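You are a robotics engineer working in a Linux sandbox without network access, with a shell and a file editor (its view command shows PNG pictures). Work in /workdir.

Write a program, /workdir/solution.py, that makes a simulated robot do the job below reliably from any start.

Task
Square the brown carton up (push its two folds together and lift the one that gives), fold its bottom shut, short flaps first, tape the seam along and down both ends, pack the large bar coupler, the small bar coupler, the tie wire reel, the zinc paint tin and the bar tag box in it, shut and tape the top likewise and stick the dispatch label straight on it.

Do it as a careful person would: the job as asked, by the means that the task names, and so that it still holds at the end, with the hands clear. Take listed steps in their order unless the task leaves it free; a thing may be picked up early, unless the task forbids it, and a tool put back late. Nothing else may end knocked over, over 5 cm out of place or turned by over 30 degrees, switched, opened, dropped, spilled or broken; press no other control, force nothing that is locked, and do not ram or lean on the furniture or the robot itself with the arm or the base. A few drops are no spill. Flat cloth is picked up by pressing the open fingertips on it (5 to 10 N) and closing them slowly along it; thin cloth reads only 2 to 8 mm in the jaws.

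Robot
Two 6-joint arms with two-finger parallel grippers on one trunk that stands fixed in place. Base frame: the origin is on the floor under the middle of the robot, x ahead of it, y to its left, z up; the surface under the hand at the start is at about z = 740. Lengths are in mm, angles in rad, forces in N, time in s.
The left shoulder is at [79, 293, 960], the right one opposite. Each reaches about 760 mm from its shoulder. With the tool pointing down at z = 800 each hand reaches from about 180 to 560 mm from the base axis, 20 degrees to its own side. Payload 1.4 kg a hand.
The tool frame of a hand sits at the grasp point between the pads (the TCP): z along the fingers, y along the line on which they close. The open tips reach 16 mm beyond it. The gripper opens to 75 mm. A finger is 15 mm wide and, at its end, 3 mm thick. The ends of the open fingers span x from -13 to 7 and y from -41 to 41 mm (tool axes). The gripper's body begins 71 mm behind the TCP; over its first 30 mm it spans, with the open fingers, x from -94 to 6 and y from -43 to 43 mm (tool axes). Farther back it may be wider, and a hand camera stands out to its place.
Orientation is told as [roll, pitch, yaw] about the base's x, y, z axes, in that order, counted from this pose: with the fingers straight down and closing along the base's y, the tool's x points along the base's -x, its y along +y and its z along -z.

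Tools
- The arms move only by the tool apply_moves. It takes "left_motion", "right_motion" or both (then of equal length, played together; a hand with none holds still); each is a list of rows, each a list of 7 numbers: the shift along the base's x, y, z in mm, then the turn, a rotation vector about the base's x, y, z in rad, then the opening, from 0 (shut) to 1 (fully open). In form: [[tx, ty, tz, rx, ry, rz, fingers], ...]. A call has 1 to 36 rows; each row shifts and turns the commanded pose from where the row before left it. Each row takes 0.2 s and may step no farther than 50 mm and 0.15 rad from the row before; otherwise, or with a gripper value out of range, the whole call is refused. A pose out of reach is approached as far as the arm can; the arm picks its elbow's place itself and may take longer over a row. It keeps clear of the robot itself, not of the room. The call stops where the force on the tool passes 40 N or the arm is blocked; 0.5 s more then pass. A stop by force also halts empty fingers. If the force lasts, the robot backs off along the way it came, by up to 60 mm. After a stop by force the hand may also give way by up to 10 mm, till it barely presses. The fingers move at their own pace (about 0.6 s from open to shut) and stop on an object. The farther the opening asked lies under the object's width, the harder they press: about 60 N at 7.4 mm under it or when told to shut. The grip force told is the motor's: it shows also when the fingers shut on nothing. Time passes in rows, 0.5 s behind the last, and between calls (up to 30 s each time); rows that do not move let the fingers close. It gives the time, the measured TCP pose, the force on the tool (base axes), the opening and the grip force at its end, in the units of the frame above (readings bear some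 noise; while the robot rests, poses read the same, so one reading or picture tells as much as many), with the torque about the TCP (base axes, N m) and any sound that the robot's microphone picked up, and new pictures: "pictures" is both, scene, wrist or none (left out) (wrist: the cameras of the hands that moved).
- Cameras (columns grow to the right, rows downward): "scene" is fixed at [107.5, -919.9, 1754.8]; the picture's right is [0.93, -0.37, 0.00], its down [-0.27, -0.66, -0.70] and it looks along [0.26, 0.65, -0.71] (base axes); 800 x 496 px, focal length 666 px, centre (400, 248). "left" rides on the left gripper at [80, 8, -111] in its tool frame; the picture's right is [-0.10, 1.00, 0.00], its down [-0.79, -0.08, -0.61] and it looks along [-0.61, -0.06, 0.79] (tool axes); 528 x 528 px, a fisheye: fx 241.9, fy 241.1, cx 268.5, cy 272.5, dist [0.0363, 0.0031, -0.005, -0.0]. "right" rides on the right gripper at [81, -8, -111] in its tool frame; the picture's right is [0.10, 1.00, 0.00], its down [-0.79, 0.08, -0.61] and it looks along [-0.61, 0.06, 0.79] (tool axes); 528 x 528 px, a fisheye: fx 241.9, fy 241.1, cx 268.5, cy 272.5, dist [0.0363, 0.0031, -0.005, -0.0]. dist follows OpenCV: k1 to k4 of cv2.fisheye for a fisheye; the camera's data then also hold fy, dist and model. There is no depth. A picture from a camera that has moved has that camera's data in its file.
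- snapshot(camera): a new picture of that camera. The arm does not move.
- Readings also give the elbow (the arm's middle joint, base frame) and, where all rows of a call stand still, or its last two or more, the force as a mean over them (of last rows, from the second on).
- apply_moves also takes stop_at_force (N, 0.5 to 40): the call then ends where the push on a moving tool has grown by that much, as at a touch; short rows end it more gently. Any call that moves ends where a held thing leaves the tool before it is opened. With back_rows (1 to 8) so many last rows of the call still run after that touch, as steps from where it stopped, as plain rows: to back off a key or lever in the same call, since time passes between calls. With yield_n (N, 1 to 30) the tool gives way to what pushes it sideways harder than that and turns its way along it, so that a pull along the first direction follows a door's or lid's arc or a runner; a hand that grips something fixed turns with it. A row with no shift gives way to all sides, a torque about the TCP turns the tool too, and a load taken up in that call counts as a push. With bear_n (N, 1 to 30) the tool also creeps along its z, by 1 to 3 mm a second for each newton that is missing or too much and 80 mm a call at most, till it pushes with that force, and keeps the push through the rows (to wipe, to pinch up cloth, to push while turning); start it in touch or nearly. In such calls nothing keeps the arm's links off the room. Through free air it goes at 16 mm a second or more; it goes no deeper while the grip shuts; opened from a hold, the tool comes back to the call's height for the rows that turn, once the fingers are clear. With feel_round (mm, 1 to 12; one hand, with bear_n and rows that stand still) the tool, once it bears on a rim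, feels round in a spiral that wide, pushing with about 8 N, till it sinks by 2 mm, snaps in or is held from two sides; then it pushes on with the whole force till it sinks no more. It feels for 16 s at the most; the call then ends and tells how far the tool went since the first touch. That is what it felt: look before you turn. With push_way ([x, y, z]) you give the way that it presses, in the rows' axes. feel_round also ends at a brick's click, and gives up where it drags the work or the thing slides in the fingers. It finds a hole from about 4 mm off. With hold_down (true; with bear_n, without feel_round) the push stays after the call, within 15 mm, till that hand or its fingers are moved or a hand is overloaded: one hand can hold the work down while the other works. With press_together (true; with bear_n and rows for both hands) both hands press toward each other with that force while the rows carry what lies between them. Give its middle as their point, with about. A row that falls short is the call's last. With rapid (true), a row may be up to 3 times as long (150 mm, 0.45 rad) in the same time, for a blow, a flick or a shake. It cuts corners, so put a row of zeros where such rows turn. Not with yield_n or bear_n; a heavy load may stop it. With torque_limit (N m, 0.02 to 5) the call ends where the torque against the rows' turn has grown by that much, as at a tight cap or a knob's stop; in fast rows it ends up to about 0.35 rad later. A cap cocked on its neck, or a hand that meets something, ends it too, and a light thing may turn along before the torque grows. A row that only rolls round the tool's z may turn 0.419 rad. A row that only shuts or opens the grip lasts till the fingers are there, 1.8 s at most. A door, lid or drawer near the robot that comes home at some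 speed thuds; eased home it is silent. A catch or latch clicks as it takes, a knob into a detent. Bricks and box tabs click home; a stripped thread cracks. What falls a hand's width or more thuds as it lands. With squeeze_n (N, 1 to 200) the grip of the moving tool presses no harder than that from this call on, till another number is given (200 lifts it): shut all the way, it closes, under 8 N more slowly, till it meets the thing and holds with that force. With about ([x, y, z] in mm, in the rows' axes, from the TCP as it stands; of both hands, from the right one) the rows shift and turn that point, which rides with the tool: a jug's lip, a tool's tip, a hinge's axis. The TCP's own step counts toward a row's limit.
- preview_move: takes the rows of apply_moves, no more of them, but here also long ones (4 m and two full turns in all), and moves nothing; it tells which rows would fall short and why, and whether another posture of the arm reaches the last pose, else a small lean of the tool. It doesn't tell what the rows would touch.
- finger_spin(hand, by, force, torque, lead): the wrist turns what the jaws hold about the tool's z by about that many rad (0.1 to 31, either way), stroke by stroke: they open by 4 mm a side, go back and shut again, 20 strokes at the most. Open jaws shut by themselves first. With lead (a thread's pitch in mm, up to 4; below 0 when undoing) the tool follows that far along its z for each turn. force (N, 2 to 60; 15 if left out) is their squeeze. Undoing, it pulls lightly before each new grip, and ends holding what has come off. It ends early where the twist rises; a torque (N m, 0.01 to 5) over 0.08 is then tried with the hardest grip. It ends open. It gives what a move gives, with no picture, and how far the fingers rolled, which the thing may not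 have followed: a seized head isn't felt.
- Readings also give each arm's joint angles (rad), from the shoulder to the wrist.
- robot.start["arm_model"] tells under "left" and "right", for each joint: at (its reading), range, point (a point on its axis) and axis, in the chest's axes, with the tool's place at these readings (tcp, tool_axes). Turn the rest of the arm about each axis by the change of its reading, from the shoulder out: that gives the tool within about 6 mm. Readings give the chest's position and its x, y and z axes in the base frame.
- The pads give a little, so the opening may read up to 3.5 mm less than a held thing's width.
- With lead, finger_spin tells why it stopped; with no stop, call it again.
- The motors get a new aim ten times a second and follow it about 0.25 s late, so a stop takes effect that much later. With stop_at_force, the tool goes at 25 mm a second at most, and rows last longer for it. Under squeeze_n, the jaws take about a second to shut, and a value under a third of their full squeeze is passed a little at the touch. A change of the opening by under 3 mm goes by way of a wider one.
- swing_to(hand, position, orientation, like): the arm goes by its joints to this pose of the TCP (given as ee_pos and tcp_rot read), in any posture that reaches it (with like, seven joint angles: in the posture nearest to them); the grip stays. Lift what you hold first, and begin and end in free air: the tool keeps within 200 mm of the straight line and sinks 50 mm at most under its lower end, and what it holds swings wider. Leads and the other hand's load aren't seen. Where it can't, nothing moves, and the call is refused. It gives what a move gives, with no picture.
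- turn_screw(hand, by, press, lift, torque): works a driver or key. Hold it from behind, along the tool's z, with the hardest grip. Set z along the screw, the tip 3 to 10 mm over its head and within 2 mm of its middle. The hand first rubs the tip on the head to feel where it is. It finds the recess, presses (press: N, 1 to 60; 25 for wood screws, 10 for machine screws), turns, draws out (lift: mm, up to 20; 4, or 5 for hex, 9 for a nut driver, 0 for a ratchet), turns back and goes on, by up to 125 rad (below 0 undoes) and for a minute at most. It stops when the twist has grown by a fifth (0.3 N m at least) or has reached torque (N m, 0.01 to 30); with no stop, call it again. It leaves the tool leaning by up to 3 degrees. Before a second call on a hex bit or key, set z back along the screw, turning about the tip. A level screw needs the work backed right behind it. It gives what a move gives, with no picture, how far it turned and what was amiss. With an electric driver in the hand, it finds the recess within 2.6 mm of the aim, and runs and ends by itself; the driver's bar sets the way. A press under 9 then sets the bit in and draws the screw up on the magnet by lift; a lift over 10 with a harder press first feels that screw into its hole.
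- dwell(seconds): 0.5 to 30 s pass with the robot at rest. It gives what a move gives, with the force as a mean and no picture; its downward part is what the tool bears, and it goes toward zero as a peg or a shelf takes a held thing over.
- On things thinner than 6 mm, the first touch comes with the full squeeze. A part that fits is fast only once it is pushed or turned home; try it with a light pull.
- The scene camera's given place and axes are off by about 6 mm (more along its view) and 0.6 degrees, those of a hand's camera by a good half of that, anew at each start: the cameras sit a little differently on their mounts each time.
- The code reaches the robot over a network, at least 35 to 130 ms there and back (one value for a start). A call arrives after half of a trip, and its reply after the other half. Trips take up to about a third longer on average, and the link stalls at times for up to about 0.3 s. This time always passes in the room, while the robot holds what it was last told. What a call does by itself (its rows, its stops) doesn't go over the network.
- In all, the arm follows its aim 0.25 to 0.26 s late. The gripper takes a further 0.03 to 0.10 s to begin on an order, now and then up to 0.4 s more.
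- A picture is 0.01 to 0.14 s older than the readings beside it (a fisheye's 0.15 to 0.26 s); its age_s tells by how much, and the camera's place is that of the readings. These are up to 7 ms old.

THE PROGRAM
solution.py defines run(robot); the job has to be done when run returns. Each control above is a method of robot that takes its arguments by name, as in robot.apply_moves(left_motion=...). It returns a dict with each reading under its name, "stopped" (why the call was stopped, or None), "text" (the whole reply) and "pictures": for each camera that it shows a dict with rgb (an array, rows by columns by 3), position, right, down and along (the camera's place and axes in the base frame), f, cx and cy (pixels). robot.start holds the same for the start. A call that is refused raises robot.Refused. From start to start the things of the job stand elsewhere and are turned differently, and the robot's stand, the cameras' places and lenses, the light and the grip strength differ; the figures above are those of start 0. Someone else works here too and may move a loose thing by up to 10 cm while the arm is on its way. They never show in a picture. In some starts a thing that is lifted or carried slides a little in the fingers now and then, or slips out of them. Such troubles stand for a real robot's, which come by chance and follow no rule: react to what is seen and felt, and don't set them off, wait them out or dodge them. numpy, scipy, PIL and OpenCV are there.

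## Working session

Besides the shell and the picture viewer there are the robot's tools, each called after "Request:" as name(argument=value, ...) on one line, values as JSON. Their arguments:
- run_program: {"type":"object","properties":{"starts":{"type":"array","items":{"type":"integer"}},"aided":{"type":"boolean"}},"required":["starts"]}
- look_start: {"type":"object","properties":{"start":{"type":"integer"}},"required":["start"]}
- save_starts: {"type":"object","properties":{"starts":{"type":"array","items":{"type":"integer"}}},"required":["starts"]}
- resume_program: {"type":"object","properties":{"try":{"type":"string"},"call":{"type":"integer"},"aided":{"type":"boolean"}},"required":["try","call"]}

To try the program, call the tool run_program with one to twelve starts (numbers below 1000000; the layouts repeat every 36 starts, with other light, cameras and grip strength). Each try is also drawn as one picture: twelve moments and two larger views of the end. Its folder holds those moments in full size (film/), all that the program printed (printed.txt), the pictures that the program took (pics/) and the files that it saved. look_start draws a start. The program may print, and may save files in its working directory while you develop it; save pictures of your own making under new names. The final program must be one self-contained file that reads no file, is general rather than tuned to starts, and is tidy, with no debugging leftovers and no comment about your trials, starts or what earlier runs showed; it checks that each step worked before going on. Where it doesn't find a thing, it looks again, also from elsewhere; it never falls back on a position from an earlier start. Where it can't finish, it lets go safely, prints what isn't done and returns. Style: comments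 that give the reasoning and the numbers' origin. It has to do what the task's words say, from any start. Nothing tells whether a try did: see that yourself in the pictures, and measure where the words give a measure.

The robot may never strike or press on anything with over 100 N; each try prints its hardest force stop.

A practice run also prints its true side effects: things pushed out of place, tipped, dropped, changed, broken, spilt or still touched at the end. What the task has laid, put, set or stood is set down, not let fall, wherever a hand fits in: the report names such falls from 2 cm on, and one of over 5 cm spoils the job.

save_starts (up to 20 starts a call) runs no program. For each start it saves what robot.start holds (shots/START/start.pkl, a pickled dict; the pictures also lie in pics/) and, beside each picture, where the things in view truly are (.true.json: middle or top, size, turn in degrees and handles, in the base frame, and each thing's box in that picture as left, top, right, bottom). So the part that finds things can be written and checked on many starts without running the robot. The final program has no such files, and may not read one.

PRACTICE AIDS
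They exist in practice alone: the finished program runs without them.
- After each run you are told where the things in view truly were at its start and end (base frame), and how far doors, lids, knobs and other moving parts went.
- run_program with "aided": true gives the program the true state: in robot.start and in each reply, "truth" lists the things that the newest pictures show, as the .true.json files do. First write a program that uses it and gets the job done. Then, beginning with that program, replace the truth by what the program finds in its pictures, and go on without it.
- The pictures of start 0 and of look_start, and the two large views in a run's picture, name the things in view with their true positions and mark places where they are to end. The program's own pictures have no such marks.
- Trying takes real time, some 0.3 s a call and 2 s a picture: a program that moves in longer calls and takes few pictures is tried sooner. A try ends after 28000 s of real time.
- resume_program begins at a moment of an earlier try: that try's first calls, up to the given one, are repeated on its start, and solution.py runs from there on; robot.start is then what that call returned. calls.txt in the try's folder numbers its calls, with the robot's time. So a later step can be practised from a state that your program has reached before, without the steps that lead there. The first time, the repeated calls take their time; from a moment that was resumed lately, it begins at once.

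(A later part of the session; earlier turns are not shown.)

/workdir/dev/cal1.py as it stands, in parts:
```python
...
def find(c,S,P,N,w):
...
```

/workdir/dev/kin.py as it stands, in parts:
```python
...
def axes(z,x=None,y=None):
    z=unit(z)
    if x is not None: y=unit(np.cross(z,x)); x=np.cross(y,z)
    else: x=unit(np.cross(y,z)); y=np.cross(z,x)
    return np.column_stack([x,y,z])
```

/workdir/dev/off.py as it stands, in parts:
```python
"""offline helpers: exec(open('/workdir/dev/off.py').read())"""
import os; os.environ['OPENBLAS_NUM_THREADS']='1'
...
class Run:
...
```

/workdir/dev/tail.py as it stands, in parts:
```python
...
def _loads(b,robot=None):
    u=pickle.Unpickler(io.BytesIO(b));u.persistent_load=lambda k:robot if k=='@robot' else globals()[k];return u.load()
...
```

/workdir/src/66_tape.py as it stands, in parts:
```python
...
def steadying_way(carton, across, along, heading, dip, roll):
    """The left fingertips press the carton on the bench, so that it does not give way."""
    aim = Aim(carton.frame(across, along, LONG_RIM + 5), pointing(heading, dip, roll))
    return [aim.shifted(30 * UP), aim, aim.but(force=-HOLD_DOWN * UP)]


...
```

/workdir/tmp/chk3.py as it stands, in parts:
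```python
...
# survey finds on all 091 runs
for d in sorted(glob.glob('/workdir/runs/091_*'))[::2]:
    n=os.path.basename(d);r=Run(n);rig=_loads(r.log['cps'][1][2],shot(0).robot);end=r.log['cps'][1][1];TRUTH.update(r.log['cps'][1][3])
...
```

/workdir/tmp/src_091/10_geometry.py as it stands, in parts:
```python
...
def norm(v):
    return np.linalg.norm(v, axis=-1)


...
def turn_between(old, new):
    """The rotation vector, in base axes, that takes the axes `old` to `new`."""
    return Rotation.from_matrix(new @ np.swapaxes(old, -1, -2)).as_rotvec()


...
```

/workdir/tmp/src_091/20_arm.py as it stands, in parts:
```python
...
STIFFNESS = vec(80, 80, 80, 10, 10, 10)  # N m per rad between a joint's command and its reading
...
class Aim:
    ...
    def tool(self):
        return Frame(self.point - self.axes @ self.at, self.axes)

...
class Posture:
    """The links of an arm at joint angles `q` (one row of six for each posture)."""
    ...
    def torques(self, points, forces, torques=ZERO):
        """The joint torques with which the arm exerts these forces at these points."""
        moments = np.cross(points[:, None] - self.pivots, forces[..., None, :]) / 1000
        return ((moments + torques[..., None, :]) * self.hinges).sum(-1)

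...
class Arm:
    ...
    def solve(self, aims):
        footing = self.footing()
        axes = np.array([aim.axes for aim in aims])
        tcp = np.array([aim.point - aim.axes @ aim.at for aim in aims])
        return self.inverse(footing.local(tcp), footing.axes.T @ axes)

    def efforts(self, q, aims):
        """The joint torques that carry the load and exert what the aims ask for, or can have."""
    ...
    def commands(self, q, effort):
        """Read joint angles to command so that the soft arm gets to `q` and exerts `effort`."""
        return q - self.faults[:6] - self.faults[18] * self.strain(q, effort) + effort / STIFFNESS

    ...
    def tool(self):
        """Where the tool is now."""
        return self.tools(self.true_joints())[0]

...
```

```bash
cd /workdir && cat src/40_motion.py
```

```text
# ---------------------------------------------------------------------------------------------
# Moving
# ---------------------------------------------------------------------------------------------

ROW_TIME, ROWS_PER_CALL = 0.2, 36
ROW_SHIFT, ROW_TURN = 45.0, 0.135  # nine tenths of what apply_moves allows in one row
FAR = 80.0  # clearances beyond this are all alike
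ROBOT_BERTH = 15.0  # the robot refuses poses that come near itself, so keep further from it
JOINT_BERTH = vec(0.1, 0.1, 0.45, 0.2, 0.2, 0.2)  # the robot follows badly with a straight elbow
PARKED = {name: Aim(vec(390, 290 * side, 1240), pointing(-15 * side, 25))  # out of all ways
          for name, side in (("left", 1), ("right", -1))}


def between(first, second):
    """The least distance between two sets of balls, for each posture."""
    a, b = first[..., :3] - vec(400, 0, 900), second[..., :3] - vec(400, 0, 900)
    squares = ((a ** 2).sum(-1)[..., None] + (b ** 2).sum(-1)[..., None, :]
               - 2 * a @ np.swapaxes(b, -1, -2))
    return (np.sqrt(np.maximum(squares, 0)) - first[..., 3:] - second[..., None, :, 3]).min((1, 2))


class Rig:
    """The robot and what is known of the things around it."""

    def __init__(self, robot):
        self.robot = robot
        self.arms = self.left, self.right = Arm("left"), Arm("right")
        self.things = {}  # by name; a thing that is in a hand is that arm's load instead
        self.fixtures = []  # other shapes to keep clear of
        self.bench = None  # a prism whose outline is the bench top's
        self.random = np.random.default_rng(0)
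        self.attempt = 0  # how often the present step has failed
        self.maybe = ()  # how else the carton may lie, should the present move go wrong
        self.gun_home = None  # where the gun belongs
        self.tape_laid = False  # the gun has done its run, but is not yet back there
        self.fallen = []  # the names of things that may have tumbled and are yet to be found
        self.dropped = set()  # the names of things that have fallen and not been set down since
        self.label = None  # the label's frame, once it lies on the carton
        self.scene_faults = np.zeros(6)  # shift and tilt of the scene camera, in its own axes
        self.casts = {}  # each camera's colour cast
        self.take(robot.start)
        for arm in self.arms:
            arm.sent = arm.read
            self.reset(arm, arm.gap)

    @property
    def carton(self):
        return self.things[Carton.name]

    @property
    def loose(self):
        return [thing for name, thing in self.things.items() if name in GOODS and thing.foot < FLOOR]

    @property
    def packed(self):
        return [thing for name, thing in self.things.items() if name in GOODS and thing.foot >= FLOOR]

    def note(self, thing):
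        if thing.name == Carton.name:  # what is packed goes along
            for good in self.packed:
                x, y, _ = thing.ground.world(self.carton.ground.local(good.frame.origin))
                self.note(replace(good, x=x, y=y, yaw=good.yaw + thing.yaw - self.carton.yaw))
        self.things[thing.name] = thing
        return thing

    def other(self, arm):
        return self.right if arm is self.left else self.left

    def take(self, reply):
        """Take over the readings of a reply."""
        for arm in self.arms:
            axes = Rotation.from_euler("xyz", reply[arm.name + "_tcp_rot"]).as_matrix() @ DOWNWARD
            arm.read = arm.inverse(vec(*reply[arm.name + "_ee_pos"])[None], axes[None])[0][0]
            arm.gap = float(reply[arm.name + "_finger_gap"])

    def reset(self, arm, gap):
        """Go on from where the arm stands."""
        arm.effort = arm.lead = arm.trim = np.zeros(6)
        arm.aim = Aim(arm.tool(*TIP), arm.tool.axes, min(gap, FULL_GAP))

    # -- clearance ------------------------------------------------------------------------------

    def obstacles(self, ignore=()):
        shapes = [prism for thing in self.things.values() for prism in thing.prisms()]
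        return [shape for shape in shapes + self.fixtures if not shape.name.startswith(ignore)]

    def gauge(self, arm, ignore=(), touch=(), beside=True):
        """A function of joint angles and gaps that tells how much room the arm has there.

        Shapes whose names begin as in `ignore` do not count, those in `touch` (and the "bench")
        do not count for the pads. `beside` lists the other arm's aims; True takes it where it is
        and False leaves it out."""
        shapes = [(shape, 0) for shape in self.obstacles(ignore)]
        shapes += [(shape, ROBOT_BERTH) for shape in TRUNK]
        bounds = [shape.frame.world(BOX_CORNERS * shape.extent) for shape, _ in shapes]
        other = self.other(arm)
        if beside:
            aims = [other.aim] if beside is True else beside
            others = np.vstack(np.concatenate(other.balls(other.solve(aims)[0], other.gap), 1))
            others = others[others[:, 3] > 7]

        def room(q, gaps):
            hand, links = arm.balls(q, np.maximum(gaps, arm.gap) if arm.load else gaps)
            balls = np.concatenate([hand, links[:, 3:]], 1)
            pads = np.arange(balls.shape[1]) < PAD_BALLS
            pads[len(FINGERS) + len(HAND_BODY):hand.shape[1]] = True  # the load touches, too
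            free = balls[..., 2] - balls[..., 3] - BENCH
            if "bench" in touch:
                free[:, pads] = FAR
            low, high = balls[..., :3] - balls[..., 3:] - FAR, balls[..., :3] + balls[..., 3:] + FAR
            for (shape, berth), corners in zip(shapes, bounds):
                near = ((high > corners.min(0)) & (low < corners.max(0))).all(-1)
                if shape.name.startswith(touch):
                    near[:, pads] = False
                if near.any():
                    some = balls[near]
                    free[near] = np.minimum(free[near],
                                            shape.distance(some[:, :3]) - some[:, 3] - berth)
            stout = balls[0, :, 3] > 7
            own = between(hand[:, stout[:hand.shape[1]]], links[:, :10]) - ROBOT_BERTH
            free = np.where(own > 0, free.min(1), np.minimum(free.min(1), own))
            if beside:
                free = np.minimum(free, between(balls[:, stout], others) - ROBOT_BERTH)
            return free
        return room

    def rate(self, arm, ways, enough=20.0, beside=True, **rules):
        """For each way (a list of aims) the least room on it, up to `enough`. Nearness to the
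        joints' ends counts alike: 0.1 rad is worth 10 mm."""
        aims = [aim for way in ways for aim in way]
        q, spare = arm.solve(aims)
        command = arm.commands(q, arm.efforts(q, aims))
        # Near full stretch a radian of the elbow is worth few millimetres.
        spare = np.minimum(spare + 0.05, np.minimum((command - JOINT_MIN) * vec(1, 1, 0.4, 1, 1, 1),
                                                    JOINT_MAX - command).min(1))
        starts = np.cumsum([0] + [len(way) for way in ways[:-1]])
        scores = np.minimum(100 * spare - 1000 * np.maximum(0.03 - spare, 0), enough)
        reachable = np.minimum.reduceat(scores, starts) > 0
        check = np.flatnonzero(np.repeat(reachable, [len(way) for way in ways]))
        gaps, room = np.array([aim.gap for aim in aims]), self.gauge(arm, beside=beside, **rules)
        other = self.other(arm)
        others = [other.told_balls([other.aim] if beside is True else beside)] if beside else []
        for chunk in filter(len, np.array_split(check, len(check) // 300 + 1)):
            told = arm.told_balls([aims[i] for i in chunk])
            own = ([between(told, np.vstack(balls)) for balls in others]
                   + [(shape.distance(told[..., :3]) - told[..., 3]).min(1) for shape in TRUNK])
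            scores[chunk] = np.min([scores[chunk], room(q[chunk], gaps[chunk]),
                                    np.min(own, 0) - ROBOT_BERTH], 0)
        return np.minimum.reduceat(scores, starts) - 100 * ~reachable

    def best(self, arm, make, choices, cost=None, least=0.0, **rules):
        """The choice for which make(*choice) is the roomiest way, less its cost (in mm). Once a
        step has failed twice, chance has a growing say, so that it is tried in other ways."""
        choices = list(choices)
        scores = self.rate(arm, [make(*choice) for choice in choices], **rules)
        costs = np.array([cost(*choice) if cost else 0 for choice in choices])
        costs = costs + 1.5 * max(self.attempt - 1, 0) * self.random.random(len(costs))
        if scores.max() < least:
            raise Setback(f"the {arm.name} hand has no room ({scores.max():.0f} mm at best)")
        return choices[int(np.argmax(np.where(scores >= least, scores - costs, -np.inf)))]

    def hunt(self, merits, choices, spread, widths, count=60, keep=5):
        """Keep the best of the choices (rows of numbers) and draw new ones around them, by each of
        the widths times `spread` in turn. It returns the best merit and its choice."""
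        choices = np.array(choices, float)
        scores = merits(choices)
        for width in widths:
            top = np.argsort(-scores)[:keep]
            new = self.random.normal(choices[np.resize(top, count)], width * spread)
            choices, scores = np.vstack([choices[top], new]), np.r_[scores[top], merits(new)]
        return scores.max(), choices[scores.argmax()]

    # -- playing rows ---------------------------------------------------------------------------

    def play(self, tracks):
        """Send tracks {arm: (joint angles, efforts, gaps)} of equal length as rows."""
        commands = {}
        for arm, (q, effort, _) in tracks.items():
            command = arm.commands(q, effort) + arm.trim
            for row, step in zip(command, np.diff(q, axis=0, prepend=arm.solve([arm.aim])[0])):
                arm.lead = np.clip(arm.lead + 1.5 * step, -DRAG, DRAG)
                row += arm.lead
            commands[arm] = np.vstack([arm.sent, np.clip(command, JOINT_MIN + 0.02, JOINT_MAX - 0.02)])
        # Cut up any step that would be too long for one row.
        parts = 1
        for arm, command in commands.items():
            posture = Posture(arm.side, command)
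            parts = np.maximum(parts, np.ceil(np.maximum(
                norm(np.diff(posture.tcp, axis=0)) / (ROW_SHIFT + 2),
                norm(turn_between(posture.axes[:-1], posture.axes[1:])) / (ROW_TURN + 0.005))))
        times = np.concatenate([i + np.arange(1, n + 1) / n for i, n in enumerate(parts)])
        for some in np.array_split(times, math.ceil(len(times) / ROWS_PER_CALL)):
            self.send({arm: (np.stack([np.interp(some, range(len(c)), c) for c in command.T], 1),
                             tracks[arm][2][np.ceil(some).astype(int) - 1])
                       for arm, command in commands.items()})
        for arm, (_, effort, _) in tracks.items():
            arm.effort = effort[-1]

    def send(self, rows, missed=0.0):
        """Call apply_moves with {arm: (joint angles to command, gaps)}. A row that falls short is
        the call's last; the rest follow as long as no more than 12 mm have been `missed` in all."""
        motions = {}
        for arm, (command, gaps) in rows.items():
            posture = Posture(arm.side, np.vstack([arm.sent, command]))
            motions[arm.name + "_motion"] = np.c_[
                np.diff(posture.tcp, axis=0), turn_between(posture.axes[:-1], posture.axes[1:]),
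                np.clip(gaps, 0, FULL_GAP) / FULL_GAP].round(6).tolist()
        try:
            reply = self.robot.apply_moves(**motions)
        except self.robot.Refused as refusal:
            raise self.halted(f"refused: {refusal}") from None
        short = "; ".join(f"{key}: {reply[key]}" for key in reply if "out of reach" in key)
        done = max(map(int, re.findall(r"row (\d+)", short)), default=len(gaps))
        missed += sum(float(shift) + 100 * float(turn)
                      for shift, turn in re.findall(r"([\d.]+) mm and ([\d.]+) rad", short))
        for arm, (command, _) in rows.items():
            arm.sent = command[done - 1]
            arm.adrift |= arm.name in short
        self.heed(reply, [short] * (missed > 12))
        if done < len(gaps):
            self.send({arm: [part[done:] for part in row] for arm, row in rows.items()}, missed)

    def heed(self, reply, troubles):
        """Take over a reply, and raise a setback if it tells of a stop or a slip."""
        self.take(reply)
        for arm in self.arms:
            if reply["stopped"]:  # this sets the commands of both hands back to where they are
                arm.sent = arm.read
            if arm.holds(GUN, *GOODS) and arm.gap < 10:  # they are at least 20 mm thick
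                x, y, _ = arm.tool.world(arm.load.frame.origin)
                thing, arm.load = replace(arm.load.thing, x=x, y=y, foot=BENCH), None
                self.fallen.append(self.note(thing).name)
                self.dropped.add(thing.name)
                troubles.append(f"the {thing.name} has slipped out of the fingers")
        if troubles or reply["stopped"]:
            raise self.halted("; ".join(troubles) or reply["stopped"])

    def halted(self, why):
        for arm in self.arms:
            self.reset(arm, 0.0 if arm.load or (arm.aim.gap == 0 and arm.gap < 8) else arm.gap)
            arm.adrift = True
        return Setback(why)

    def move(self, ways, speed=80.0):
        """Lead the hands along straight lines through their aims, {arm: aims}, in step."""
        last = {arm: arm.aim for arm in ways}
        samples = {arm: [] for arm in ways}
        for i in range(max(map(len, ways.values()))):
            goals = {arm: way[min(i, len(way) - 1)] for arm, way in ways.items()}
            # A turn counts as the way of a point 120 mm out, a change of force as the 5 mm
            # per N by which the arm gives.
            length = max(max(norm(goal.point - last[arm].tool(*goal.at)),
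                             120 * norm(turn_between(last[arm].axes, goal.axes)),
                             5 * norm(goal.force - last[arm].force)) for arm, goal in goals.items())
            count = max(1, math.ceil(length / (speed * ROW_TIME)))
            for arm, goal in goals.items():
                samples[arm] += last[arm].toward(goal, np.arange(1, count + 1) / count)
            last = goals
        tracks = {}
        for arm, aims in samples.items():
            q, spare = arm.solve(aims)
            if spare.min() < -0.14:
                raise Setback(f"the {arm.name} hand cannot reach")
            tracks[arm] = q, arm.efforts(q, aims), np.array([aim.gap for aim in aims])
        self.play(tracks)
        for arm in ways:
            arm.aim = last[arm]

    def grip(self, arm, gap):
        """Work the fingers alone; such a row lasts until they are there."""
        self.send({arm: ([arm.sent] * 2, [gap] * 2)})
        arm.aim = arm.aim.but(gap=gap)

    def grasp(self, arm, thing, width, held):
        """Shut the fingers on a thing, which then lies at the frame `held` in the hand."""
        self.grip(arm, 0)
        print(f"  grasp {thing.name} {arm.gap:.1f} of {width:.0f}")  # DEV
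        if not -6 < arm.gap - width < 5:  # the pads give by up to 3.5 mm
            raise Setback(f"the fingers have missed the {thing.name}")
        self.things.pop(thing.name, None)
        arm.load = thing.taken(held)

    def release(self, arm, thing, gap):
        """Open the fingers on a load that has been set down as `thing`."""
        self.grip(arm, min(max(gap, arm.gap + 7), FULL_GAP))
        arm.load, arm.aim = None, arm.aim.eased()
        self.dropped.discard(self.note(thing).name)

    def settle(self, *arms, within=1.5):
        """In free air, add to the commands what friction has kept the joints from doing."""
        for _ in range(2):
            late = [arm for arm in arms if norm(arm.lag) > within]
            if not late:
                return
            for arm in late:
                missing = arm.solve([arm.aim])[0][0] - arm.true_joints()[0]
                arm.trim = np.clip(arm.trim + 0.8 * missing, -0.04, 0.04)
            self.move({arm: [arm.aim] for arm in late})

    # -- free travel ----------------------------------------------------------------------------

    def route(self, arm, goal, berth, **rules):
        """Corner postures of a free way to `goal`: two random trees, then cut short."""
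        ends = arm.solve([arm.aim, goal])[0]
        gap, gauge = max(arm.aim.gap, goal.gap), self.gauge(arm, **rules)

        def room(q):
            """What is carried stays over the bench, so that it cannot fall on the floor."""
            if not arm.holds(GUN, *GOODS):
                return gauge(q, gap)
            posture = Posture(arm.side, q)
            centres = arm.footing().world(posture.tcp + posture.axes @ arm.load.centre)
            return np.minimum(gauge(q, gap), berth - 30 - self.bench.distance(centres))

        tight, widening = np.minimum(room(ends), berth) - 1.5, 30

        def free(a, b):
            """Near a tight end the way need only be as roomy as that end."""
            q = np.linspace(a, b, int(np.abs(b - a) @ vec(25, 25, 20, 12, 9, 5)) + 2)
            need = (tight + widening * norm(q[:, None] - ends)).min(1)
            return (room(q) >= np.minimum(need, berth)).all()

        if free(*ends):
            return ends
        trees = [[[ends[0]]], [[ends[1]]]]  # each tree is a list of ways from its root
        for turn in range(900):
            tree, facing = trees[turn % 2], trees[1 - turn % 2]
            slack = vec(0.5, 0.7, 0.7, 0.8, 0.6, 0.6) * min(0.2 + turn / 150, 1.2)  # short ways first
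            widening = 30 if turn < 300 else 5
            target = self.random.uniform(
                *np.clip([ends.min(0) - slack, ends.max(0) + slack],
                         JOINT_MIN + arm.faults[:6] + JOINT_BERTH,
                         JOINT_MAX + arm.faults[:6] - JOINT_BERTH))
            way = min(tree, key=lambda w: norm(w[-1] - target))
            new = way[-1] + unit(target - way[-1]) * min(norm(target - way[-1]),
                                                         self.random.uniform(0.1, 0.7))
            if not free(way[-1], new):
                continue
            tree.append(way + [new])
            rest = min(facing, key=lambda w: norm(w[-1] - new))
            if free(new, rest[-1]):
                corners = (way + [new] + rest[::-1])[::1 - 2 * (turn % 2)]
                break
        else:
            raise Setback(f"the {arm.name} arm finds no free way")
        for _ in range(25):
            i, j = sorted(self.random.choice(len(corners) - 1, 2, replace=False))
            a, b = (corners[k] + self.random.random() * (corners[k + 1] - corners[k])
                    for k in (i, j))
            if free(a, b):
                corners = corners[:i + 1] + [a, b] + corners[j + 1:]
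        return np.array(corners)

    def travel(self, goals, berth=25.0, pace=1.0, ignore=()):
        """Bring the hands to their goals, {arm: aim}, through free air: together if they then
        keep apart, else one after the other."""
        if len(goals) == 2:
            try:
                routes = {arm: self.route(arm, goal, berth, ignore=ignore, beside=False)
                          for arm, goal in goals.items()}
                tracks = self.paced(routes, pace)
                gaps = between(*(np.concatenate(arm.balls(tracks[arm], FULL_GAP), 1)
                                 for arm in self.arms))
                if gaps.min() >= min(berth + ROBOT_BERTH, gaps[0] - 2, gaps[-1] - 2):
                    return self.follow(tracks, goals)
            except Setback:
                pass
            first = max(goals, key=lambda arm: self.rate(arm, [[goals[arm]]], enough=FAR)[0])
            for arm in (first, self.other(first)):
                self.travel({arm: goals[arm]}, berth, pace, ignore)
            return None
        routes = {arm: self.route(arm, goal, berth, ignore=ignore) for arm, goal in goals.items()}
        return self.follow(self.paced(routes, pace), goals) if goals else None

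    @staticmethod
    def paced(routes, pace):
        """The routes cut into equally many rows, with a gentle start and end."""
        fine, clocks = {}, {}
        for arm, corners in routes.items():
            fine[arm] = np.vstack([np.linspace(a, b, 12) for a, b in zip(corners, corners[1:])])
            posture = Posture(arm.side, fine[arm])
            clocks[arm] = np.r_[0, np.cumsum(1e-6 + np.maximum.reduce([
                norm(np.diff(posture.tcp, axis=0)) / ROW_SHIFT,
                norm(turn_between(posture.axes[:-1], posture.axes[1:])) / ROW_TURN,
                np.abs(np.diff(fine[arm], axis=0)).max(1) / 0.2]))]
        count = math.ceil(max(clock[-1] for clock in clocks.values()) / pace)
        shares = np.r_[np.arange(count) + 0.6, count] / count
        return {arm: np.stack([np.interp(shares * clock[-1], clock, q) for q in fine[arm].T], 1)
                for arm, clock in clocks.items()}

    def follow(self, tracks, goals):
        for arm in tracks:
            arm.trim = np.zeros(6)
            self.anchor(arm)
        # Fingers shut only half way there, where they cannot pinch what they have just left.
        self.play({arm: (q, arm.efforts(q, [goals[arm].eased()] * len(q)),
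                         np.maximum(goals[arm].gap, arm.aim.gap * (np.arange(len(q)) < len(q) // 2)))
                   for arm, q in tracks.items()})
        for arm, goal in goals.items():
            arm.aim = goal.eased()
            self.anchor(arm)

    def anchor(self, arm):
        """Rows are relative, so after a stop tell the robot the command outright."""
        if not arm.adrift or self.rate(arm, [[arm.aim]], enough=FAR)[0] < 8:
            return
        posture = Posture(arm.side, arm.sent[None])
        angles = Rotation.from_matrix(posture.axes[0] @ DOWNWARD).as_euler("xyz")
        try:
            self.heed(self.robot.swing_to(hand=arm.name, position=posture.tcp[0].tolist(),
                                          orientation=angles.tolist(),
                                          like=np.insert(arm.sent, 2, 0).tolist()), [])
            arm.adrift = False
        except self.robot.Refused:
            pass
```

```bash
cd /workdir && grep -n "workable" -A28 src/64_flaps.py | sed -n 1,80p; grep -n "def workable" -r src
```

```text
src/60_square.py:49:    def workable(carton, room):
src/62_turn.py:95:def workable(rig, carton, room, folding=True):
```

```bash
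cd /workdir && grep -H "SETBACK" runs/0[789]*/out.txt | grep -i "left hand\|blocked" | cut -c1-330 | tail -20
```

```text
runs/088_start16/out.txt:SETBACK 322 the left hand cannot get at the tie wire reel ['pack:2923', 'take_up:2907', 'pass_on:2891', 'shift:2784', 'free_up:1829', 'shove:1801']
runs/088_start16/out.txt:SETBACK 330 the left hand cannot get at the tie wire reel ['pack:2923', 'take_up:2907', 'pass_on:2891', 'shift:2784', 'free_up:1829', 'shove:1801']
runs/088_start19/out.txt:SETBACK 345 the left hand has no room (-53 mm at best) ['pack:2923', 'take_up:2907', 'pass_on:2891', 'shift:2796', 'fetch:2750', 'line_up:1735', 'best:731']
runs/088_start19/out.txt:SETBACK 355 the left hand has no room (-22 mm at best) ['pack:2923', 'take_up:2907', 'pass_on:2891', 'shift:2784', 'free_up:1829', 'shove:1802', 'line_up:1735', 'best:731']
runs/088_start19/out.txt:SETBACK 363 the left hand has no room (-22 mm at best) ['pack:2923', 'take_up:2907', 'pass_on:2891', 'shift:2784', 'free_up:1829', 'shove:1802', 'line_up:1735', 'best:731']
runs/088_start19/out.txt:SETBACK 371 the left hand has no room (-22 mm at best) ['pack:2923', 'take_up:2907', 'pass_on:2891', 'shift:2784', 'free_up:1829', 'shove:1802', 'line_up:1735', 'best:731']
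runs/088_start19/out.txt:SETBACK 379 the left hand has no room (-22 mm at best) ['pack:2923', 'take_up:2907', 'pass_on:2891', 'shift:2784', 'free_up:1829', 'shove:1802', 'line_up:1735', 'best:731']
runs/088_start19/out.txt:SETBACK 387 the left hand has no room (-22 mm at best) ['pack:2923', 'take_up:2907', 'pass_on:2891', 'shift:2784', 'free_up:1829', 'shove:1802', 'line_up:1735', 'best:731']
runs/088_start22/out.txt:SETBACK 400 stopped in row 12 (left hand): the arm was blocked (hand on something outside); the commanded pose is now the measured one ['tape:2678', 'run_gun:2668', '_move2:3236', 'move:836', '_play2:3229', 'play:765', 'send:791', 'heed:807']
runs/088_start23/out.txt:SETBACK 65 the left hand has no room (-3 mm at best) ['square_up:1976', 'line_up:1735', 'best:731']
runs/088_start23/out.txt:SETBACK 103 the left hand has no room (-2 mm at best) ['square_up:1976', 'line_up:1735', 'best:731']
runs/088_start23/out.txt:SETBACK 141 the left hand has no room (-5 mm at best) ['square_up:1976', 'line_up:1735', 'best:731']
runs/088_start23/out.txt:SETBACK 179 the left hand has no room (-10 mm at best) ['square_up:1976', 'line_up:1735', 'best:731']
runs/088_start23/out.txt:SETBACK 217 the left hand has no room (-10 mm at best) ['square_up:1976', 'line_up:1735', 'best:731']
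runs/088_start23/out.txt:SETBACK 255 the left hand has no room (-10 mm at best) ['square_up:1976', 'line_up:1735', 'best:731']
runs/088_start23/out.txt:SETBACK 293 the left hand has no room (-11 mm at best) ['square_up:1976', 'line_up:1735', 'best:731']
runs/088_start23/out.txt:SETBACK 331 the left hand has no room (-12 mm at best) ['square_up:1976', 'line_up:1735', 'best:731']
runs/089_start32/out.txt:SETBACK 181 stopped in row 34 (right hand): the arm was blocked; the commanded pose is now the measured one ['tape:2689', 'return_gun:2613', 'lay_gun:2604', 'travel:944', 'follow:967', '_play2:3256', 'play:765', 'send:791', 'heed:807']
runs/089_start32/out.txt:SETBACK 483 stopped in row 35 (right hand): the arm was blocked; the commanded pose is now the measured one ['tape:2689', 'return_gun:2613', 'lay_gun:2604', 'travel:944', 'follow:967', '_play2:3256', 'play:765', 'send:791', 'heed:807']
runs/091_start44/out.txt:SETBACK 19 left hand out of reach, approached as far as the arm can: row 2 (row 2: the arm would meet the other arm; short by 12.0 mm and 0.035 rad) ['survey:1726', 'calibrate:1465', 'travel:943', 'travel:946', 'follow:969', '_play2:3317', 'play:766', 'send:792', 'heed:809']
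```

```bash
cd /workdir && grep -H "SETBACK" runs/0[789]*/out.txt | grep "run_gun" | grep -i "blocked\|force" | sed 's/the commanded pose.*one//; s/._play2.*//' | cut -c1-250; grep -A4 -B8 "SETBACK 400" runs/088_start22/out.txt | cut -c1-200; ls runs/088_start22; sed -n 2660,2670p runs/088_start22/solution.py 2>/dev/null; sed -n 90,157p src/62_turn.py
```

```text
runs/080_start1/out.txt:SETBACK 415 stopped in row 21 (left hand): the arm was blocked (hand on something outside);  ['tape:2273', 'run_gun:2265', 'roll:2207', '_move2:2831', 'move:763', 
runs/082_start0/out.txt:SETBACK 130 stopped in row 31 (left hand): the arm was blocked (hand on something outside);  ['tape:2524', 'run_gun:2509', 'roll:2456', '_move2:3087', 'move:794', 
runs/082_start0/out.txt:SETBACK 152 stopped in row 7 (left hand): the arm was blocked (hand on something outside);  ['tape:2524', 'run_gun:2509', 'roll:2456', '_move2:3087', 'move:794', 
runs/082_start0/out.txt:SETBACK 180 stopped in row 31 (left hand): the arm was blocked (hand on something outside);  ['tape:2524', 'run_gun:2509', 'roll:2456', '_move2:3087', 'move:794', 
runs/082_start0/out.txt:SETBACK 201 stopped in row 17 (left hand): the arm was blocked (hand on something outside);  ['tape:2524', 'run_gun:2501', '_move2:3087', 'move:794', 
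runs/082_start1/out.txt:SETBACK 231 stopped in row 12 (left hand): the arm was blocked (hand on something outside);  ['tape:2524', 'run_gun:2514', '_move2:3087', 'move:794', 
runs/082_start1/out.txt:SETBACK 255 stopped in row 31 (left hand): the arm was blocked (hand on something outside);  ['tape:2524', 'run_gun:2509', 'roll:2456', '_move2:3087', 'move:794', 
runs/082_start10/out.txt:SETBACK 182 stopped in row 31 (left hand): the arm was blocked (hand on something outside);  ['tape:2524', 'run_gun:2509', 'roll:2456', '_move2:3087', 'move:794', 
runs/082_start11/out.txt:SETBACK 141 stopped in row 17 (left hand): the arm was blocked (hand on something outside);  ['tape:2524', 'run_gun:2501', '_move2:3087', 'move:794', 
runs/082_start12/out.txt:SETBACK 197 stopped in row 17 (left hand): the arm was blocked (hand on something outside);  ['tape:2524', 'run_gun:2501', '_move2:3087', 'move:794', 
runs/082_start12/out.txt:SETBACK 221 stopped in row 30 (left hand): the arm was blocked (hand on something outside);  ['tape:2524', 'run_gun:2509', 'roll:2456', '_move2:3087', 'move:794', 
runs/082_start12/out.txt:SETBACK 246 stopped in row 30 (left hand): the arm was blocked (hand on something outside);  ['tape:2524', 'run_gun:2509', 'roll:2456', '_move2:3087', 'move:794', 
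runs/082_start5/out.txt:SETBACK 241 stopped in row 20 (right hand): the arm was blocked;  ['tape:2524', 'run_gun:2492', 'travel:891', 'follow:912', 
runs/082_start6/out.txt:SETBACK 181 stopped in row 31 (left hand): the arm was blocked (hand on something outside);  ['tape:2524', 'run_gun:2509', 'roll:2456', '_move2:3087', 'move:794', 
runs/082_start6/out.txt:SETBACK 206 stopped in row 30 (left hand): the arm was blocked (hand on something outside);  ['tape:2524', 'run_gun:2509', 'roll:2456', '_move2:3087', 'move:794', 
runs/082_start6/out.txt:SETBACK 234 stopped in row 13 (left hand): the arm was blocked (hand on something outside);  ['tape:2524', 'run_gun:2509', 'roll:2456', '_move2:3087', 'move:794', 
runs/082_start6/out.txt:SETBACK 256 stopped in row 17 (left hand): the arm was blocked (hand on something outside);  ['tape:2524', 'run_gun:2501', '_move2:3087', 'move:794', 
runs/084_start11/out.txt:SETBACK 169 stopped in row 30 (left hand): the arm was blocked (hand on something outside);  ['tape:2609', 'run_gun:2594', 'roll:2547', '_move2:3164', 'move:824', 
runs/084_start11/out.txt:SETBACK 194 stopped in row 30 (left hand): the arm was blocked (hand on something outside);  ['tape:2609', 'run_gun:2594', 'roll:2547', '_move2:3164', 'move:824', 
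runs/084_start11/out.txt:SETBACK 216 stopped in row 17 (left hand): the arm was blocked (hand on something outside);  ['tape:2609', 'run_gun:2589', '_move2:3164', 'move:824', 
runs/084_start11/out.txt:SETBACK 238 stopped in row 17 (left hand): the arm was blocked (hand on something outside);  ['tape:2609', 'run_gun:2589', '_move2:3164', 'move:824', 
runs/084_start11/out.txt:SETBACK 543 stopped in row 30 (left hand): the arm was blocked (hand on something outside);  ['tape:2609', 'run_gun:2594', 'roll:2547', '_move2:3164', 'move:824', 
runs/088_start22/out.txt:SETBACK 400 stopped in row 12 (left hand): the arm was blocked (hand on something outside);  ['tape:2678', 'run_gun:2668', '_move2:3236', 'move:836', 
runs/091_start42/out.txt:SETBACK 451 stopped in row 2 (right hand): the force on the tool passed its limit at 40 N (the readings are from after the stop);  ['tape:2703', 'run_gun:2679', 'check_gun:2607', 'return_gun:2629', 'lay_gun:2621', 'put:1790',
  roller 1,-142,8
   ** 394  {'heard': 'rip, rip'}
  roller 1,-109,68
   ** 395  {'heard': 'rip, rip'}
  roller 3,-76,68
   ** 398  {'heard': 'rip, rip, rip, rip'}
   ** 400 stopped in row 12 (left hand): the arm was blocked (hand on something outside); the commanded pose is now the measured one {'stopped in row 12 (left hand)': 'the arm was blocked (hand on som
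tape the top: stopped in row 12 (left hand): the arm was blocked (hand on something outside); the commanded pose is now the measured one
SETBACK 400 stopped in row 12 (left hand): the arm was blocked (hand on something outside); the commanded pose is now the measured one ['tape:2678', 'run_gun:2668', '_move2:3236', 'move:836', '_play2:
 400  l at 444,-116,851 lag 0,0,0 0,0,0 F 0,-0,-0 gap 0.0
 400  r at 445,131,909 lag 0,0,0 0,0,0 F 0,-1,-1 gap 21.9
      truth 460,-133,8,90 bbf=90? fbf=90? lbf=90? rbf=90 btf=90 ftf=90 ltf=90 rtf=90 bw=91 lw=89 rw=89
  match 0.84 1.00 197 458,-134,8,90,90,90
calls.txt
film
film.png
log.pkl
out.txt
pics
printed.txt
solution.py
    *first, middle, corner, end, away = taping_way(carton, right.load.frame)
    steady = plan_steadying(rig, [*corner[::2], end[-1], *end[1:3]])
    for part in first:
        roll(rig, part)
    rig.move({left: [left.aim.eased(), left.aim.eased().shifted(60 * UP)]})
    rig.travel({left: PARKED["left"]})
    rig.move({right: middle}, 45)
    rig.travel({left: steady[0]}, berth=12)
    rig.move({left: steady}, 50)
    for part in (corner, end):
        roll(rig, part)
def berth_for_goods(carton):
    """Where the carton stays for packing, a hand must still fit in beside it."""
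    return 30 if not carton.lying and carton.lower == SHUT else 10


def workable(rig, carton, room, folding=True):
    """Whether the hands have so much room to fold and tape the carton where it stands."""
    carton, taper = replace(carton, corner=90, upper=OPEN), copy.copy(rig.right)
    taper.load, depths = Thing(GUN, 0, 0, 0).taken(GUN_IN_HAND), {"left": 155, "right": 135}
    tasks = [(taper, [sum(taping_way(carton, GUN_IN_HAND), [])])]
    if folding:
        tasks += [(rig.left, [long_flap_way(carton, side, dip, 79 - 15 * carton.taped)[::2]
                              for dip in (-6, 6, 18)]) for side in SIDES[2:]]
        tasks += [(arm, [short_flap_way(carton, depths, arm, *choice)[::3]])
                  for arm, choice in zip(rig.arms, ((85, 30, 82), (60, 22, 15)))]
    return all(rig.rate(arm, ways, ignore=("carton", GUN, *GOODS), beside=False).max() > room
               for arm, ways in tasks)


def work_place(rig, carton):
    """Where the carton, lying or standing as given, is best worked on. By the arms' ranges that is
    a little to the right of the middle, and further out for the lower work on its top."""
    wish = replace(carton, x=440 + 20 * (berth_for_goods(carton) > 10), y=-137, yaw=6, corner=90)
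    changes = sorted(itertools.product(range(-45, 46, 15), range(-40, 41, 8), (-4, 0, 4)),
                     key=lambda change: norm(change * vec(0.5, 1, 4)))
    for room in (10, 2):
        found = []
        for change in changes:
            place, cost = wish.changed(change), norm(change * vec(0.5, 1, 4))
            if found and cost > min(found)[0]:
                break
            if (room_around(rig, place, GOODS) > room + 3
                    and rig.bench.distance(place.ground.origin) < -WIDTH / 2 - 25):
                cost += 22 * (room_around(rig, place, (FEEDER,)) < berth_for_goods(place))
                if (not found or cost < min(found)[0]) and (place.lying or workable(rig, place, room)):
                    found.append((cost, place.x, place.y, place.yaw))
        if found:
            print("  place", room, I(min(found)))  # DEV
            return min(found)[1:]
    raise Setback("there is no place where both hands can work on the carton")


def tip_over(rig):
    carry(rig, work_place(rig, tipped(rig.carton)), True)


def put_right(rig, folding=True):
    """Bring the carton back if it has been pushed out of the hands' range."""
    if not workable(rig, rig.carton, 0 if folding else 3, folding):
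        carry(rig, work_place(rig, rig.carton), False)


def stand_up(rig):
    if rig.carton.lying and rig.carton.corner < 60:
        square_up(rig)
    if rig.carton.lying:
        tip_over(rig)
    if rig.carton.lying:
        raise Setback("the carton fell back")


def turn_over(rig):
    """Two quarter turns bring the taped bottom down."""
    for _ in range(2):
        if rig.carton.lying or rig.carton.upper == SHUT:
            tip_over(rig)
    if rig.carton.lying or rig.carton.lower != SHUT:
        raise Setback("the carton fell back")
```

```bash
cd /workdir && sed -n 1,242p src/20_arm.py | sed -n 1,60p; grep -n "def efforts" -A40 src/20_arm.py
```

```text
# ---------------------------------------------------------------------------------------------
# The arms
# ---------------------------------------------------------------------------------------------

# Link lengths and joint ranges follow from robot.start["arm_model"].
UPPER_ARM, FOREARM, FOREARM_BEND, WRIST, HAND, CRANK = 264.0, 252.24, 0.2402, 74.0, 166.2, 44.1
JOINT_MIN = vec(-2.583, -1.535, FOREARM_BEND + 0.1, -1.535, 0.035, -2.059)
JOINT_MAX = vec(3.019, 2.059, 3.054, 1.535, 3.106, 2.059)
STIFFNESS = vec(80, 80, 80, 10, 10, 10)  # N m per rad between a joint's command and its reading
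MOST_GIVE = 0.33  # rad; a hand that is truly turned by 0.4 from its command counts as blocked
DRAG = 0.0045  # rad by which friction keeps a moving joint behind its command
LINK_WEIGHTS = (14.4, 9.6, 4.6, 9.8)  # upper arm, forearm, wrist and hand; only their ratio counts
FLEX_SHARE = vec(0, 0.3, 0.6, 1, 0, 0)  # the thinner a link, the more it bends unseen per N m
FULL_GAP = 75.0
TIP = vec(-1, 0, 16)  # the middle of the fingers' ends, in the tool frame

# What the readings do not show, and its likely size: six joint offsets, shift and tilt of the
# arm's foot, shift and tilt of the camera on the hand, and the links' flex (rad per N m).
FAULT_SPREAD = np.r_[[0.05] * 6, [8] * 3, [0.004] * 3, [2.5] * 3, [0.005] * 3, 0.0015]
USUAL_FAULTS = np.r_[np.zeros(18), 0.003]

# One finger as rows of balls: (z, thickness, radius, x of each ball), in the tool frame.
FINGER_ROWS = ((13, 3, 3.5, (-1,)), (5, 4, 4.5, (-8, 1)), (-5, 6, 5.5, (-16, -6, 4)),
               (-18, 12, 8, (-27, -12, 3)), (-34, 21, 11.5, (-41, -20, 0)),
               (-55, 30, 15, (-77, -53, -29, -5)))
FINGERS = np.array([(x, side * (thick - r), z, r, side) for z, thick, r, xs in FINGER_ROWS
                    for x in xs for side in (-1, 1)])
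PAD_BALLS = 12  # so many of the first balls make up the pads, which are meant to touch things
# The rest of the hand: slide plate, crank, motor, camera rod and camera.
HAND_BODY = np.array([(x, y, -78, 15) for x in (-80, -56, -32, -8) for y in (-29, 29)]
                     + [(-80, 0, -76, 15), (-8, 0, -76, 15), (-78, 0, -95, 14)]
                     + [(-CRANK, 0, z, 31) for z in (-105, -135, -166)]
                     + [(x, 0, -117, 9) for x in range(-4, 61, 13)] + [(85, 8, -117, 18)], float)
# The motor that stands out from the wrist, from the knuckle and in the wrist's axes.
WRIST_MOTOR = np.array([(-15, 0, -45, 36), (-62, 0, -8, 37), (-77, 0, 15, 18), (-77, 14, 3, 18),
                        (-77, -14, 3, 18)], float)
BOX_CORNERS = np.array(list(itertools.product((-1, 1), repeat=3)), float)


def headroom(axes, normal):
    """How far the shut hand, apart from its pads, keeps from a plane that its tips touch."""
    balls = np.vstack([FINGERS[PAD_BALLS:, :4], HAND_BODY])
    return ((balls[:, :3] - TIP) @ (normal @ axes) - balls[:, 3]).min() + 3


@dataclass(frozen=True)
class Aim:
    """Where the point `at` of the tool is to be, and what the hand is to exert there."""
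    point: np.ndarray
    axes: np.ndarray
    gap: float = 0.0
    force: np.ndarray = field(default_factory=ZERO.copy)
    at: np.ndarray = field(default_factory=TIP.copy)
    torque: np.ndarray = field(default_factory=ZERO.copy)

    @property
    def tool(self):
        return Frame(self.point - self.axes @ self.at, self.axes)

    def but(self, **changes):
175:    def efforts(self, q, aims):
176-        """The joint torques that carry the load and exert what the aims ask for, or can have."""
177-        posture = Posture(self.side, q)
178-        effort = posture.torques(*(np.array([getattr(aim, part) for aim in aims])
179-                                   for part in ("point", "force", "torque")))
180-        give, off = ((turns[..., None] * posture.hinges).sum(1)
181-                     for turns in (effort / STIFFNESS, self.commands(q, 0) - q))
182-        most = MOST_GIVE - (unit(give) * off).sum(1)
183-        effort *= (most / np.maximum(norm(give), most))[:, None]
184-        if self.load:
185-            effort += posture.torques(posture.tcp + posture.axes @ self.load.centre,
186-                                      self.load.weight * UP)
187-        return effort
188-
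189-    def strain(self, q, effort):
190-        return -FLEX_SHARE * (Posture(self.side, q).own_weight() + effort)
191-
192-    def commands(self, q, effort):
193-        """Read joint angles to command so that the soft arm gets to `q` and exerts `effort`."""
194-        return q - self.faults[:6] - self.faults[18] * self.strain(q, effort) + effort / STIFFNESS
195-
196-    def true_joints(self, read=None, effort=None, faults=None):
197-        read = self.read[None] if read is None else read
198-        effort = self.effort[None] if effort is None else effort
199-        faults = self.faults if faults is None else faults
200-        return read + faults[:6] + faults[18] * self.strain(read, effort)
201-
202-    def tools(self, q, faults=None):
203-        posture, footing = Posture(self.side, q), self.footing(faults)
204-        return [footing.child(tcp, axes) for tcp, axes in zip(posture.tcp, posture.axes)]
205-
206-    @property
207-    def tool(self):
208-        """Where the tool is now."""
209-        return self.tools(self.true_joints())[0]
210-
211-    def holds(self, *names):
212-        return self.load is not None and self.load.thing.name in names
213-
214-    @property
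215-    def lag(self):
```

```bash
cd /workdir && cat > tmp/chk4.py <<'E'
exec(open('/workdir/dev/off.py').read())
rows=[]
for d in sorted(glob.glob('/workdir/runs/088_*')+glob.glob('/workdir/runs/089_*')+glob.glob('/workdir/runs/091_*')):
    n=os.path.basename(d);r=Run(n)
    if 5 not in r.log['cps']: continue
    txt=open(d+'/out.txt').read()
    for step in (4,12):
        if step not in r.log['cps']: continue
        part=txt[txt.index(f'== {step} '):];part=part[:part.find(f'== {step+1} ')]
        rig=_loads(r.log['cps'].get(step+1,r.log['cps'][step])[2]);arm=rig.left
        for m in re.finditer(r'steady (\S+) (\S+)',part):
            ch=[float(x) for x in m[2].split(',')];aim=steadying_way(rig.carton,*ch)[-1]
            q=arm.solve([aim])[0];e=arm.efforts(q,[aim]);c=arm.commands(q,e);P=Posture(arm.side,c);Q=Posture(arm.side,q)
            full=Q.torques(aim.point[None],aim.force[None],aim.torque[None])
            rest=part[m.end():];rest=rest[:rest.find('steady')]
            rows.append((norm(turn_between(P.axes[0],aim.axes)),n,step,ch,norm(P.tcp[0]-aim.tool.origin),16*norm(e[0])/norm(full[0]),(e/STIFFNESS)[0],(c-q)[0],'BLOCKED'*('blocked' in rest)))
np.set_printoptions(precision=2)
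rows.sort(key=lambda x:-x[0])
for x in rows[:12]+[x for x in rows[12:] if x[-1]]+rows[-3:]: print('%.3f %s %d %s %.0fmm %.1fN'%x[:6],*x[6:])
print(len(rows))
E
timeout 500 python3 tmp/chk4.py
```

```text
0.369 089_start32 4 [-2.0, 33.0, -41.0, 57.0, -43.0] 108mm 14.5N [ 0.    0.1   0.06  0.15  0.04 -0.03] [-0.    0.1   0.07  0.2   0.04 -0.03] BLOCKED
0.368 089_start32 12 [-8.0, 42.0, -40.0, 52.0, -40.0] 114mm 13.3N [ 0.    0.09  0.06  0.16  0.03 -0.03] [-0.    0.09  0.06  0.21  0.03 -0.03] BLOCKED
0.361 089_start35 4 [-7.0, 32.0, -52.0, 60.0, -62.0] 106mm 15.4N [ 0.    0.1   0.07  0.15  0.07 -0.03] [ 0.02  0.09  0.08  0.17  0.1  -0.04] 
0.360 089_start35 12 [2.0, 34.0, -40.0, 54.0, -56.0] 114mm 13.5N [ 0.    0.09  0.06  0.17  0.04 -0.03] [ 0.02  0.08  0.07  0.19  0.07 -0.04] 
0.357 091_start43 12 [3.0, 30.0, -49.0, 56.0, -63.0] 121mm 15.3N [ 0.    0.11  0.07  0.19  0.06 -0.03] [0.01 0.1  0.08 0.16 0.07 0.04] 
0.355 088_start22 4 [-0.0, 24.0, -45.0, 56.0, -51.0] 105mm 14.8N [ 0.    0.1   0.07  0.18  0.04 -0.03] [-0.    0.1   0.07  0.18  0.04  0.04] 
0.355 088_start22 12 [-12.0, 26.0, -46.0, 50.0, -52.0] 111mm 13.4N [ 0.    0.09  0.06  0.19  0.04 -0.03] [-0.    0.09  0.07  0.19  0.04  0.04] BLOCKED
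0.355 088_start22 12 [-30.0, 38.0, -53.0, 56.0, -49.0] 108mm 15.3N [ 0.    0.1   0.07  0.17  0.06 -0.03] [-0.    0.1   0.07  0.17  0.06  0.04] 
0.353 088_start20 12 [1.0, 33.0, -44.0, 56.0, -57.0] 115mm 15.1N [ 0.    0.1   0.07  0.18  0.05 -0.03] [0.   0.1  0.07 0.18 0.05 0.  ] 
0.353 091_start41 4 [-4.0, 30.0, -38.0, 53.0, -50.0] 109mm 14.9N [ 0.    0.1   0.07  0.2   0.03 -0.03] [-0.01  0.09  0.07  0.18  0.01 -0.01] 
0.353 091_start41 12 [-19.0, 41.0, -46.0, 50.0, -40.0] 114mm 14.9N [ 0.    0.1   0.07  0.2   0.04 -0.03] [-0.01  0.09  0.07  0.18  0.02 -0.01] 
0.352 091_start40 12 [5.0, 27.0, -45.0, 57.0, -63.0] 118mm 14.8N [ 0.    0.1   0.07  0.18  0.05 -0.03] [ 0.01  0.09  0.07  0.18  0.07 -0.04] 
0.297 088_start14 4 [-12.0, 32.0, -51.0, 60.0, -57.0] 98mm 16.0N [ 0.    0.11  0.07  0.17  0.05 -0.02] [ 0.    0.1   0.07  0.12  0.05 -0.04] BLOCKED
0.255 089_start27 4 [-2.0, 42.0, -42.0, 64.0, -53.0] 85mm 16.0N [ 0.    0.1   0.07  0.15  0.04 -0.02] [-0.    0.1   0.06  0.1   0.02 -0.03] 
0.255 088_start17 4 [-1.0, 25.0, -60.0, 61.0, -60.0] 91mm 16.0N [ 0.    0.11  0.07  0.16  0.07 -0.02] [-0.    0.1   0.06  0.07  0.08 -0.07] 
0.246 088_start17 4 [-1.0, 31.0, -54.0, 64.0, -61.0] 87mm 16.0N [ 0.    0.1   0.07  0.15  0.06 -0.02] [-0.    0.1   0.06  0.06  0.07 -0.07] 
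65
```

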